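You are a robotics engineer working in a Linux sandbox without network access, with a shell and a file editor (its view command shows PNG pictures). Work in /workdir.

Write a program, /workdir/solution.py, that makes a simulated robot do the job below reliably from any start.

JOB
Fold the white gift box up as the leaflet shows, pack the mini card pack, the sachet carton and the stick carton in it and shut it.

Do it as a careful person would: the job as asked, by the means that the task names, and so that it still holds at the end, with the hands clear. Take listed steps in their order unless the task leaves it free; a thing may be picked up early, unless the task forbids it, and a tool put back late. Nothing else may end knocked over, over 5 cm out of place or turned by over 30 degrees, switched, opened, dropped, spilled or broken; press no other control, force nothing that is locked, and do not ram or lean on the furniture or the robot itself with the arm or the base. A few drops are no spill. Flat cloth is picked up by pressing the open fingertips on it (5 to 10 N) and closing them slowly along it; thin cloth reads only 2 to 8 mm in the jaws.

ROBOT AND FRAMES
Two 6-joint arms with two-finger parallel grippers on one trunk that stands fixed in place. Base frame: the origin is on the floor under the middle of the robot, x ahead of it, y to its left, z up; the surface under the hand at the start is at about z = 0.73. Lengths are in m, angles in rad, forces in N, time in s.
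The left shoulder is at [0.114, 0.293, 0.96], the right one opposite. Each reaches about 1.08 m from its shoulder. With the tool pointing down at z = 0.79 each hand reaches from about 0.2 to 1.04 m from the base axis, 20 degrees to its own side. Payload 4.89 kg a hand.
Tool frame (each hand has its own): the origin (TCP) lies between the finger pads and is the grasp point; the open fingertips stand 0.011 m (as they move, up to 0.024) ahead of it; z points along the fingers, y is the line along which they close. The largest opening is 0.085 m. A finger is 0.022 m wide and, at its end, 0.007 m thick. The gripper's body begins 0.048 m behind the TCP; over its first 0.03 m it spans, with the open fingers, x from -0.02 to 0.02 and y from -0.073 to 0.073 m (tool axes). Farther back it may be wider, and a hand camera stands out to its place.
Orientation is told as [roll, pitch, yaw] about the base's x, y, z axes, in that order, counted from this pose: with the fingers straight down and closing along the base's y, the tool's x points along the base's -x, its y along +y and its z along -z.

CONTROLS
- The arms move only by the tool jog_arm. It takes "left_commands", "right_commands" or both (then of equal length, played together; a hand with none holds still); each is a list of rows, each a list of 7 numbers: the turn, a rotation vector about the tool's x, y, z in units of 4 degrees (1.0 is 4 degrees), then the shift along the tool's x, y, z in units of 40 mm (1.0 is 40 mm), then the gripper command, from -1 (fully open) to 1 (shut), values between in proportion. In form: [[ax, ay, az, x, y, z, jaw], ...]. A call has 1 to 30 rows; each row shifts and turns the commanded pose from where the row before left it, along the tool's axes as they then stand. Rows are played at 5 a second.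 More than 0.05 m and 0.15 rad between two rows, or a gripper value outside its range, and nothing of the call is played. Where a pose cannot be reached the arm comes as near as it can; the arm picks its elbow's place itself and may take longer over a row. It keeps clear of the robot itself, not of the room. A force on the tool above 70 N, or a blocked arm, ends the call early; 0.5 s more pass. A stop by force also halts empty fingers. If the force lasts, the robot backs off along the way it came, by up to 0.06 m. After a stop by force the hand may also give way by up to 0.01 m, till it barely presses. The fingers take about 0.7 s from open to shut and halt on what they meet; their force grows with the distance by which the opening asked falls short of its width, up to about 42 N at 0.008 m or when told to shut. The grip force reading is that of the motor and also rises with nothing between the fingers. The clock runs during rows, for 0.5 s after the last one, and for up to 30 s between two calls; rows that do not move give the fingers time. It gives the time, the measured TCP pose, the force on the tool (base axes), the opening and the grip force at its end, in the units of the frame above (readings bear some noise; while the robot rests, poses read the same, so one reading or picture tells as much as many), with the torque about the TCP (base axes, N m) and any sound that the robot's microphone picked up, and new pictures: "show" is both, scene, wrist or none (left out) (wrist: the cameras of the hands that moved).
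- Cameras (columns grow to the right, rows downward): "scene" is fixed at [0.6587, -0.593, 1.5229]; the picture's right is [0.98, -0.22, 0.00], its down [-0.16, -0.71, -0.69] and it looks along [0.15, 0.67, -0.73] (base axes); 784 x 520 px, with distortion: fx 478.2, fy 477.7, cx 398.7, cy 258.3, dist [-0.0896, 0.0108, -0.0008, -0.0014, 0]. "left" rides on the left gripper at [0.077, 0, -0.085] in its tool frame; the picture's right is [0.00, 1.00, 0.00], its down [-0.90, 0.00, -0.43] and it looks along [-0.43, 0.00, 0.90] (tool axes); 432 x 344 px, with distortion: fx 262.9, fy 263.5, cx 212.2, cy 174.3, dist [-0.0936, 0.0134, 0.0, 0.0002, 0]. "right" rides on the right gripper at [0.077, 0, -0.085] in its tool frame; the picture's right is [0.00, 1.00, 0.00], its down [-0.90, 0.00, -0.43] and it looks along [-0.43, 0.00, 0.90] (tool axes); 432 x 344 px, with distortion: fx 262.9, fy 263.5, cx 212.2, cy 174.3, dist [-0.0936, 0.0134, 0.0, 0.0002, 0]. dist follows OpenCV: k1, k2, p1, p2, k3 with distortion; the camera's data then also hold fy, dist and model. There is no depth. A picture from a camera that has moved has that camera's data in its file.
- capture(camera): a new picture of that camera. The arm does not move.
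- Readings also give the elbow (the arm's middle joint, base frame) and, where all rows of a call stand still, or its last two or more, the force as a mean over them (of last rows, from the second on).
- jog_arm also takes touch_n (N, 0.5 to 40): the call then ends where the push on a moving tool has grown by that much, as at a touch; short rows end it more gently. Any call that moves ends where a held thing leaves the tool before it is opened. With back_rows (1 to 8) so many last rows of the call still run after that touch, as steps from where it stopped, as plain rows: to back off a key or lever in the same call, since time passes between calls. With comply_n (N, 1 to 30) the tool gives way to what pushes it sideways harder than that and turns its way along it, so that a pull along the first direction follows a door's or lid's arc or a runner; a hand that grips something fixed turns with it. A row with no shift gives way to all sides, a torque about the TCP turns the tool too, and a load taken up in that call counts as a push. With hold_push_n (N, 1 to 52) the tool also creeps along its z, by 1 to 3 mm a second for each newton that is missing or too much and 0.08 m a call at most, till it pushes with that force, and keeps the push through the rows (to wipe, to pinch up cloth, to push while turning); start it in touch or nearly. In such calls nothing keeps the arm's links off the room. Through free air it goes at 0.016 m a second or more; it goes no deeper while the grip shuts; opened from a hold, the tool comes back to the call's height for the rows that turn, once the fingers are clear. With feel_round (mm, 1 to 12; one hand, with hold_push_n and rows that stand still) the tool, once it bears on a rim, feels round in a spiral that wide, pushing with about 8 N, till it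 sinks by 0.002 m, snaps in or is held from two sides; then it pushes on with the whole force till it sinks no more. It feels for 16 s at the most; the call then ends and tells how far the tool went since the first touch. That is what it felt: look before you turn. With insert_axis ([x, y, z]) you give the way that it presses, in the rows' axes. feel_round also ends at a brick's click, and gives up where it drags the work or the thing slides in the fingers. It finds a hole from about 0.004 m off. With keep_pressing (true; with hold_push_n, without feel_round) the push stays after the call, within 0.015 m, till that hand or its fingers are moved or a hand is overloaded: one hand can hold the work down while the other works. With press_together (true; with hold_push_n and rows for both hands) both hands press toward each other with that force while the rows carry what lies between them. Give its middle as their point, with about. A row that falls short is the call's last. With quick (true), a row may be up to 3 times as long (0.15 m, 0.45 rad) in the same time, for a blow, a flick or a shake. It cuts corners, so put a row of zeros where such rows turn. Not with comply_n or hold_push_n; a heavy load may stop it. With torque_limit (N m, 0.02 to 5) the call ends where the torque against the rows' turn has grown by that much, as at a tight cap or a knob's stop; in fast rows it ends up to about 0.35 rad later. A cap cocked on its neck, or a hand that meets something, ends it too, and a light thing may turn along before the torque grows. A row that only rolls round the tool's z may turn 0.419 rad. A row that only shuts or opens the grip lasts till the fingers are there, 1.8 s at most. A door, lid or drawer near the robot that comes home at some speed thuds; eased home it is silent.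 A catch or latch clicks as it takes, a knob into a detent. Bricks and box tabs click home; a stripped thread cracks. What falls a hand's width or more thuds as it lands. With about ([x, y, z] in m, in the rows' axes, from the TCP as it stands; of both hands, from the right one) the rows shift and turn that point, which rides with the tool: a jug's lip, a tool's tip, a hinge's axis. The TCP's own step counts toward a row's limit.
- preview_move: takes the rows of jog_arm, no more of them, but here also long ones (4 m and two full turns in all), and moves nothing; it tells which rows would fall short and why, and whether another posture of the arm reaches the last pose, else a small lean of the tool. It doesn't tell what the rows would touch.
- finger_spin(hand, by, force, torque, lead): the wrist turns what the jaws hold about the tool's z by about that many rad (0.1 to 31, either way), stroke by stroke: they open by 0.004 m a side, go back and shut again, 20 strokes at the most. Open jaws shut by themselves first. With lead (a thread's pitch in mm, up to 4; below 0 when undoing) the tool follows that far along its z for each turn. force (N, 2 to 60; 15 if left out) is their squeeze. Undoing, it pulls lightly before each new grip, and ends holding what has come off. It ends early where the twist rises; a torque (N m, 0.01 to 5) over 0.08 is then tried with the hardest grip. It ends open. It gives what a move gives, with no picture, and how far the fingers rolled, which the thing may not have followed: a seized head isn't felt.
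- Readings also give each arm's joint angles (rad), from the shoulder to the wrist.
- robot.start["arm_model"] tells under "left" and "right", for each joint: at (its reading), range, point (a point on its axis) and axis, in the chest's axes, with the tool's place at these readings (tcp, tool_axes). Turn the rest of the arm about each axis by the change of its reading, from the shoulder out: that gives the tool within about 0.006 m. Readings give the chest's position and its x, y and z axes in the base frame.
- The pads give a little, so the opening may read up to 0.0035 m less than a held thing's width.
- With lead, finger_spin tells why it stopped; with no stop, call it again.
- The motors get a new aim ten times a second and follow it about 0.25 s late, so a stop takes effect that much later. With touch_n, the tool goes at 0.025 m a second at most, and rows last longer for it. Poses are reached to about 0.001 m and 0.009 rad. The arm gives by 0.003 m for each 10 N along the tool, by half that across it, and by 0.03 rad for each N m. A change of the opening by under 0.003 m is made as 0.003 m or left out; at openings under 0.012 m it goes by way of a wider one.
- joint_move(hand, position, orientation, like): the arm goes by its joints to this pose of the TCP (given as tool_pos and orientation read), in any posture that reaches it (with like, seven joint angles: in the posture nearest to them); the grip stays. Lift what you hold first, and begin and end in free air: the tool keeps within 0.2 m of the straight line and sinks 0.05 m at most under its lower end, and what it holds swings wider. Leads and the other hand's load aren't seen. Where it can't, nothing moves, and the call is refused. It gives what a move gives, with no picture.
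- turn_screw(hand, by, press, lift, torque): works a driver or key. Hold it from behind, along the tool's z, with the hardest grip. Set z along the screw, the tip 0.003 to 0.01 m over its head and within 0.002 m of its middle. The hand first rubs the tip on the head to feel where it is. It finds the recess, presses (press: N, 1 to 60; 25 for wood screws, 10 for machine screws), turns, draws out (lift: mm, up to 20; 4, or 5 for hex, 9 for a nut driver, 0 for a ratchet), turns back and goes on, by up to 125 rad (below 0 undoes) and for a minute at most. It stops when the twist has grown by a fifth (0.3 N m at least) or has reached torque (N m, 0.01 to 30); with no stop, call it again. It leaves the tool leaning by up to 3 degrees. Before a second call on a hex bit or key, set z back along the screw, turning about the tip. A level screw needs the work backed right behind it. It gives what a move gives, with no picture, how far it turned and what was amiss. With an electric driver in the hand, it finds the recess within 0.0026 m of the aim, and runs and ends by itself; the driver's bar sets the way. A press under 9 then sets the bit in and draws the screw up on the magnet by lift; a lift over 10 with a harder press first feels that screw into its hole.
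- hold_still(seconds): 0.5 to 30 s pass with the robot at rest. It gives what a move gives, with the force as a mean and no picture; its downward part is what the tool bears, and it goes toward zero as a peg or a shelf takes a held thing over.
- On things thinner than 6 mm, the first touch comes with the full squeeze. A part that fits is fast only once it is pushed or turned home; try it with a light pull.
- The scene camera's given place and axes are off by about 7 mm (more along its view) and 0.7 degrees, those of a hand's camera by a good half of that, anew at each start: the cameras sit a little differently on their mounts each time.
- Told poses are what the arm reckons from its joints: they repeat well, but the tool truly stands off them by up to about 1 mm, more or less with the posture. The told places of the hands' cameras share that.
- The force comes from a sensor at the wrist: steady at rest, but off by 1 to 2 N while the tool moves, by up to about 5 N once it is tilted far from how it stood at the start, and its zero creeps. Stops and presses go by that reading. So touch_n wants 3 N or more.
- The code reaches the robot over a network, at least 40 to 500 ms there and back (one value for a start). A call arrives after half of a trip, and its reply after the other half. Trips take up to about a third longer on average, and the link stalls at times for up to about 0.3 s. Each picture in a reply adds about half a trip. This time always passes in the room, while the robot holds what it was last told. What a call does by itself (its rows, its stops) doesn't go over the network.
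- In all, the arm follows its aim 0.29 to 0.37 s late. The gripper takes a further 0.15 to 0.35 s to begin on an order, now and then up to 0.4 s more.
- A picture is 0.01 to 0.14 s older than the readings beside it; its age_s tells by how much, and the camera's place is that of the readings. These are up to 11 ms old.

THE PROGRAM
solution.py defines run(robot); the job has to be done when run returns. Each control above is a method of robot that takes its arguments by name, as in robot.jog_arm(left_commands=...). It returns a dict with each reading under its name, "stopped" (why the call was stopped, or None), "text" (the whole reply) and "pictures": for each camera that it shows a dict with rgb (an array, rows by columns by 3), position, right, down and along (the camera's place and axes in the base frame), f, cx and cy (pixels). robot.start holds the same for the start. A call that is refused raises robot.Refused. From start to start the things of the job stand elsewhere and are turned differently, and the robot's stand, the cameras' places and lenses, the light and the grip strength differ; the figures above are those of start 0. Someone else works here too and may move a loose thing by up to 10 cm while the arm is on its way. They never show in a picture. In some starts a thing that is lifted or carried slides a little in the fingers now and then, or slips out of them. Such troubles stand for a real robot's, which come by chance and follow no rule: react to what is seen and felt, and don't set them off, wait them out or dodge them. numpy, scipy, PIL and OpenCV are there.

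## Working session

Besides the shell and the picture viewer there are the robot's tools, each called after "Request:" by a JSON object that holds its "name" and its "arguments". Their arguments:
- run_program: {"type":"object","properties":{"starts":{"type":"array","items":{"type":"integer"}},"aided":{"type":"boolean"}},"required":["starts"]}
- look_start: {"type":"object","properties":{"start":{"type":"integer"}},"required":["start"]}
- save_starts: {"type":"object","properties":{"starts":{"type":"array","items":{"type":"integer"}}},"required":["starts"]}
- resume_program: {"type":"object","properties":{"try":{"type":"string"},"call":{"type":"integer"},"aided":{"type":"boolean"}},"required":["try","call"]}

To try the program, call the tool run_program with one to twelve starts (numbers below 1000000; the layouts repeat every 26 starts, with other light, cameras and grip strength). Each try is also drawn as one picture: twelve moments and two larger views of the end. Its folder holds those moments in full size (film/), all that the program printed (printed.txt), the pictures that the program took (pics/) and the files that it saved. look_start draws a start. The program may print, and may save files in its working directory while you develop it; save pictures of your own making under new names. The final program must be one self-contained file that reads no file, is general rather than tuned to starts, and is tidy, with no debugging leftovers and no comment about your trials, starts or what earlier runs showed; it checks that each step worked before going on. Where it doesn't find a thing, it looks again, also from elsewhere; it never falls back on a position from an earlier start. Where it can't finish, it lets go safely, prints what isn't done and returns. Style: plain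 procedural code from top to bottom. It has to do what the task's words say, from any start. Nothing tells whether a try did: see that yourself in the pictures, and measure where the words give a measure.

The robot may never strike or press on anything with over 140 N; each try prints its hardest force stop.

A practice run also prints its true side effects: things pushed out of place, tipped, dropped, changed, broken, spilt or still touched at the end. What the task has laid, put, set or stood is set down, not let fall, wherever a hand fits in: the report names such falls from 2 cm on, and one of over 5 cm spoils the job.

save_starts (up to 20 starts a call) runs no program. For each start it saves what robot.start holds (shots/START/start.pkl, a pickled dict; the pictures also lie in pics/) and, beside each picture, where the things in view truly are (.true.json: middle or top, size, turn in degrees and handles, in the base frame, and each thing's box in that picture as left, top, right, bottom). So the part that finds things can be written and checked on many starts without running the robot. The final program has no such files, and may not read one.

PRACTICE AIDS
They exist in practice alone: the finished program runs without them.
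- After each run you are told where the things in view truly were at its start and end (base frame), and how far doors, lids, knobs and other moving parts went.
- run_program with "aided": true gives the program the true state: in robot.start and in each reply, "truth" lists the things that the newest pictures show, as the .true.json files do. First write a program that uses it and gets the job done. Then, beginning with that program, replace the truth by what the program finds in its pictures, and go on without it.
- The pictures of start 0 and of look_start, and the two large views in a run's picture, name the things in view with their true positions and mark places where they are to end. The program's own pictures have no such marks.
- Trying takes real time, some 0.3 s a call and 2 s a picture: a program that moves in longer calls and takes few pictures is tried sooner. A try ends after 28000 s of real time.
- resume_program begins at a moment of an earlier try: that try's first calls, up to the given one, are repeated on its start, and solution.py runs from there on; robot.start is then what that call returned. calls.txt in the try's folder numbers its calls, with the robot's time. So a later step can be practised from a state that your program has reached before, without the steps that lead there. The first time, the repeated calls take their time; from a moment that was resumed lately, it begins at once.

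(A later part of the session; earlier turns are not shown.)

```bash
cd /workdir; for r in 035 036; do cat runs/${r}_start1/log.txt | sed 's/  */ /g; s/\[ /[/g; s/ \]/]/g' | cut -c1-200; done; cat runs/036_start1/printed.txt | cut -c1-600 | tail -20; ls runs/036_start1 runs/036_start1/pics | head -30
```

```text
== fold_flap t293
pin l t308 [24.1 177.9 8.1] e [0. 0. 0.] F [4.8 -2.7 20.7] w0.0 
edge r t314 [-10.8 348.6 0.1] e [-0.8 2.8 2.6] F [-0.2 9.8 6.6] w0.0 
prised r t317 [-11. 340. 26.7] e [-0.9 2.5 1.1] F [-0.9 9.9 2.1] w0.0 lf:33 rbe:83 lbe:80 rs:90 ls:90 iw:90 rfe:90
folded r t331 [-10.9 272.9 27.] e [-0.8 0.1 -0.] F [-0.4 2. 1.2] w0.0 lf:134 rbe:83 lbe:80 rs:90 ls:90 iw:90 rfe:90
== fold_far_wing t333
edge r t342 [-151.9 229.5 0.2] e [-5.9 1.5 2.7] F [-16.3 3. 1.7] w0.0 
prised r t345 [-144.4 229.4 26.3] e [-4.3 1.3 1.9] F [-11.9 4.2 1.9] w0.0 llw:32 rbe:83 lf:79 lbe:80 rs:90 ls:90 iw:90 rfe:90
folded r t360 [-72.6 228.4 12.] e [-0.6 0.4 1.1] F [-1.6 1.1 3.1] w0.0 llw:162 rbe:83 lf:79 lbe:80 rs:90 ls:90 iw:90 rfe:90
 loc [1.7 -2.] 0.1 llw:96 lf:79 lbe:80 ls:90 rfe:90 rbe:83 rs:90
== fold_near_wing t374
pin r t381 [-40.2 205.6 3.] e [0. 0. 0.] F [1.9 0.5 20.1] w0.0 
folded l t399 [67.4 222.9 17.4] e [-0.1 0.9 1.9] F [2.5 0.6 2.6] w0.0 rlw:163 llw:96 lf:79 rbe:83 lbe:80 rs:89 ls:90 iw:90 wt:89
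== raise_lid t404
pin r t412 [-21.2 -14.8 3.5] e [0. 0. 0.] F [4.7 5.4 27.7] w0.0 
lid l t423 [83.7 147.9 92.] e [0.5 0.4 -1.9] F [3.4 0.8 -3.3] w0.0 rlw:98 iw:94 fw:90 wt:85 ls:89 rbe:87 lbe:87 bw:59 l:15 rs:89 lf:86
lid l t426 [132.7 195.1 1.5] e [-0.3 -0.8 -0.4] F [-0.6 -0.6 -0.9] w0.0 iw:94 fw:90 wt:85 ls:89 rlw:97 lbe:81 rs:89 bw:23 rbe:83 l:8
 loc [-7.4 0.8] 5.0 wt:85 iw:94 fw:90 ls:89 lbe:81 rs:89 rbe:83 bw:23 llw:96 l:8 rlw:97
== tip_lid_over t436
pin l t452 [69.9 -74.3 67.6] e [0. 0. 0.] F [3.2 0.6 23.5] w0.0 
lift r t457 [46.9 134.4 177.] e [1.7 0.1 0.5] F [0.9 -2.1 -6.9] w70.5 l:21 wt:85 lf:79 rlw:97 fw:90 iw:94 rs:89 llw:96 rbe:88 bw:70 lbe:88
over r t461 [47. 16.8 132.2] e [1.9 -0.3 2.3] F [1.1 -1.6 -5.7] w70.5 rfe:90 l:48 rlw:97 wt:85 lf:79 fw:90 iw:94 rs:89 rbe:90 bw:90 llw:96
fork r t466 [47.5 59.1 75.2] e [2.4 -0.6 1.6] F [0.7 -0.8 -2.6] w70.7 rbe:90 l:48 bw:90 rlw:96 wt:85 fw:90 iw:94 rs:89 lf:79 lbe:90 llw:96
== tuck_flap t466
fork r t471 [46.9 55.3 69.1] e [1.8 -0.7 2.] F [1. -2.1 -2.7] w70.7 rbe:90 lf:79 bw:90 l:54 rlw:96 wt:85 rs:89 fw:90 iw:94 lbe:90 llw:96
flap l t474 [47.3 -73. 89.4] e [0.6 0.1 0.4] F [0.4 -1.4 0.7] w0.0 rbe:90 lf:112 bw:90 wt:85 rfe:90 l:56 rlw:96 iw:94 fw:90 rs:89 lbe:90
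flap r t474 [46.9 55.4 68.5] e [1.9 -0.6 1.5] F [1. -1.9 -4.7] w70.5 
tuck l t477 [47. -72.5 80.3] e [0.2 0.1 0.9] F [0.8 -1.1 1.1] w0.0 rbe:90 lf:114 rfe:90 wt:85 bw:90 l:61 rlw:96 iw:94 fw:90 rs:89 lbe:90
tuck r t477 [46.3 54.1 66.3] e [1.2 -1. 1.7] F [1.2 -2. -4.1] w70.5 
tuck l t480 [46.6 -75. 74.6] e [-0.3 -0.6 0.7] F [0.5 -0.9 1.] w0.0 rbe:90 rfe:90 lf:113 wt:85 bw:90 l:64 rlw:96 iw:94 fw:90 rs:89 lbe:90
tuck r t480 [46.7 53.1 63.9] e [1.7 -1.4 1.4] F [0.4 -1.7 -4.2] w70.5 
tuck l t484 [46.8 -76.5 71.7] e [-0. -0.2 0.4] F [0.8 -1.1 -0.1] w0.0 rbe:90 rfe:90 lf:110 wt:85 bw:90 l:67 rlw:96 iw:94 fw:90 rs:89 lbe:90
tuck r t484 [46.6 53.2 62.5] e [1.4 -0.6 2.1] F [1.5 -1.9 -2.9] w70.7 
tuck l t487 [46.9 -79. 71.3] e [0. 0.1 0.7] F [0.2 -0.6 -0.9] w0.0 rbe:90 rfe:90 lf:108 wt:85 bw:90 l:69 rlw:96 iw:94 fw:90 rs:89 lbe:90
tuck r t487 [46.8 52.6 60.5] e [1.8 -0.7 2.3] F [-0.3 -1.3 -1.6] w70.7 
off l t490 [86.7 -124.7 110.8] e [-0.2 -0.6 0.1] F [-0.2 0.2 -0.1] w0.0 rbe:90 bw:90 l:70 rlw:96 rs:89 rfe:90 lf:80 wt:85 lbe:90 fw:90 iw:94
down r t492 [47.1 51.9 55.5] e [2. -0.9 1.4] F [0.8 -3.4 -3.7] w70.7 rbe:90 bw:90 l:75 rlw:96 rs:89 rfe:90 lf:79 lbe:90 wt:85 fw:90 iw:94
down r t494 [46.7 51. 52.2] e [1.7 -1.4 2.5] F [1.8 -2.9 -2.9] w70.7 rbe:90 bw:90 l:80 rlw:96 rs:89 rfe:90 lf:70 lbe:90 wt:85 fw:90 iw:94
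down r t496 [46.8 50.5 48.4] e [1.7 -1.5 3.3] F [2.4 -3.2 0.4] w71.3 rbe:90 bw:90 l:83 rlw:96 rs:89 rfe:90 lbe:90 lf:56 wt:85 fw:90 iw:94
down r t498 [46.7 50.4 45.9] e [1.6 -1.7 3.8] F [2.8 -3.2 4.9] w72.1 rbe:90 bw:90 l:85 rlw:96 rs:89 rfe:90 lbe:90 lf:45 wt:85 fw:90 iw:94
free r t507 [47.2 58.6 57.5] e [2.1 -1.4 0.9] F [1. -2.9 -5.7] w70.5 rbe:89 bw:86 l:78 rlw:96 rs:89 rfe:90 lf:64 wt:85 lbe:89 fw:90 iw:94
free r t520 [46.1 60.5 197.6] e [-0.1 -0.1 -0.2] F [-0.1 -0.1 -0.1] w70.5 lf:64 rlw:96 l:51 rfe:90 wt:85 fw:90 iw:94 rs:89 rbe:86 bw:50 lbe:86
== tuck_flap t466
fork r t471 [46.4 53.7 65.9] e [1.4 -1.1 2.] F [1. -2.1 -2.9] w70.7 rbe:90 bw:90 lf:79 l:61 rlw:96 wt:85 rs:89 fw:90 iw:94 lbe:90 llw:96
flap l t474 [46.3 -74.1 89.] e [-0.4 -0.9 0.] F [-0.6 -2.2 1.3] w0.0 rbe:90 lf:110 bw:90 wt:85 rfe:90 l:62 rlw:96 iw:94 fw:90 rs:89 lbe:90
flap r t474 [46.6 54.1 65.] e [1.5 -0.8 1.2] F [1.2 -1.7 -4.5] w70.5 
tuck l t477 [45.9 -73.4 79.7] e [-0.8 -0.6 0.3] F [0.6 -1.6 1.] w0.0 rbe:90 lf:114 rfe:90 bw:89 wt:85 l:69 rlw:96 iw:94 fw:90 rs:89 lbe:90
tuck r t477 [46.2 52.6 61.8] e [1.2 -1.2 1.4] F [1. -1.4 -3.8] w70.5 
tuck l t480 [46.4 -75.3 73.9] e [-0.4 -0.8 0.] F [-0.2 -2. 0.6] w0.0 rbe:90 rfe:90 lf:112 bw:89 wt:85 l:72 rlw:96 iw:94 fw:90 rs:89 lbe:90
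tuck r t480 [47. 52.7 60.] e [2. -0.6 1.8] F [0.2 -1.5 -3.7] w70.5 
tuck l t483 [46.2 -76.8 71.1] e [-0.6 -0.4 -0.2] F [0.1 -1.6 -0.3] w0.0 rbe:90 rfe:90 lf:111 wt:85 bw:90 l:73 rlw:96 iw:94 fw:90 rs:89 lbe:90
tuck r t483 [46.8 52.1 58.6] e [1.7 -0.8 2.8] F [1.6 -1.4 -0.8] w70.7 
tuck l t486 [46.2 -79.8 70.2] e [-0.5 -0.6 -0.5] F [-0.1 -1.6 -0.8] w0.0 rbe:90 rfe:90 lf:106 bw:89 wt:85 l:76 rlw:96 fw:90 iw:94 rs:89 lbe:90
tuck r t486 [46.6 51.7 56.3] e [1.6 -0.9 3.] F [1.1 -1.3 -0.5] w70.7 
off l t490 [86.2 -125.3 109.9] e [-0.6 -1.2 -0.8] F [-0.5 -0. 0.] w0.0 rbe:90 bw:89 l:78 rlw:96 rs:89 rfe:90 lbe:90 lf:96 wt:85 fw:90 iw:94
down r t492 [46.9 51. 50.5] e [1.8 -1.3 1.7] F [1.4 -2.1 -3.1] w70.7 rbe:90 bw:89 l:83 rlw:96 rs:89 rfe:90 lbe:90 wt:85 lf:95 fw:90 iw:94
down r t494 [46.9 51. 45.5] e [1.8 -1. 1.7] F [1.5 -3.3 -3.1] w70.7 rbe:90 bw:88 l:88 rlw:96 rs:89 rfe:90 lbe:90 wt:85 lf:91 fw:90 iw:94
down r t496 [46.7 50.6 42.4] e [1.7 -1.6 2.9] F [1.4 -3.7 -2.7] w70.7 rbe:90 bw:89 l:92 rlw:96 rs:89 rfe:90 lbe:90 wt:85 lf:88 fw:90 iw:94
down r t498 [46.8 50.8 39.3] e [1.8 -1.6 3.] F [1. -3.4 -0.7] w71.3 rbe:90 bw:89 l:94 rlw:96 rs:90 rfe:90 lbe:90 wt:85 lf:86 fw:90 iw:94
free r t506 [46.8 58.3 52.2] e [1.7 -2.1 1.2] F [1.4 -2.9 -6.1] w70.5 rbe:90 bw:88 l:94 rlw:96 rs:90 rfe:90 lbe:90 wt:85 fw:90 iw:94 lf:86
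free r t520 [46.6 60.8 198.4] e [0. 0. -0.1] F [0.1 0.1 0.] w70.5 rfe:90 wt:85 fw:90 iw:94 lf:86 rs:90 rlw:96 l:94 rbe:90 bw:88 lbe:90
runs/036_start1:
calls.txt
film
film.png
log.txt
pics
printed.txt
solution.py
tuck_flap.pkl

runs/036_start1/pics:
241_right.json
241_right.png
243_left.json
243_left.png
246_left.json
246_left.png
249_left.json
249_left.png
252_left.json
252_left.png
255_left.json
255_left.png
257_left.json
257_left.png
259_right.json
259_right.png
261_right.json
261_right.png
264_right.json
```

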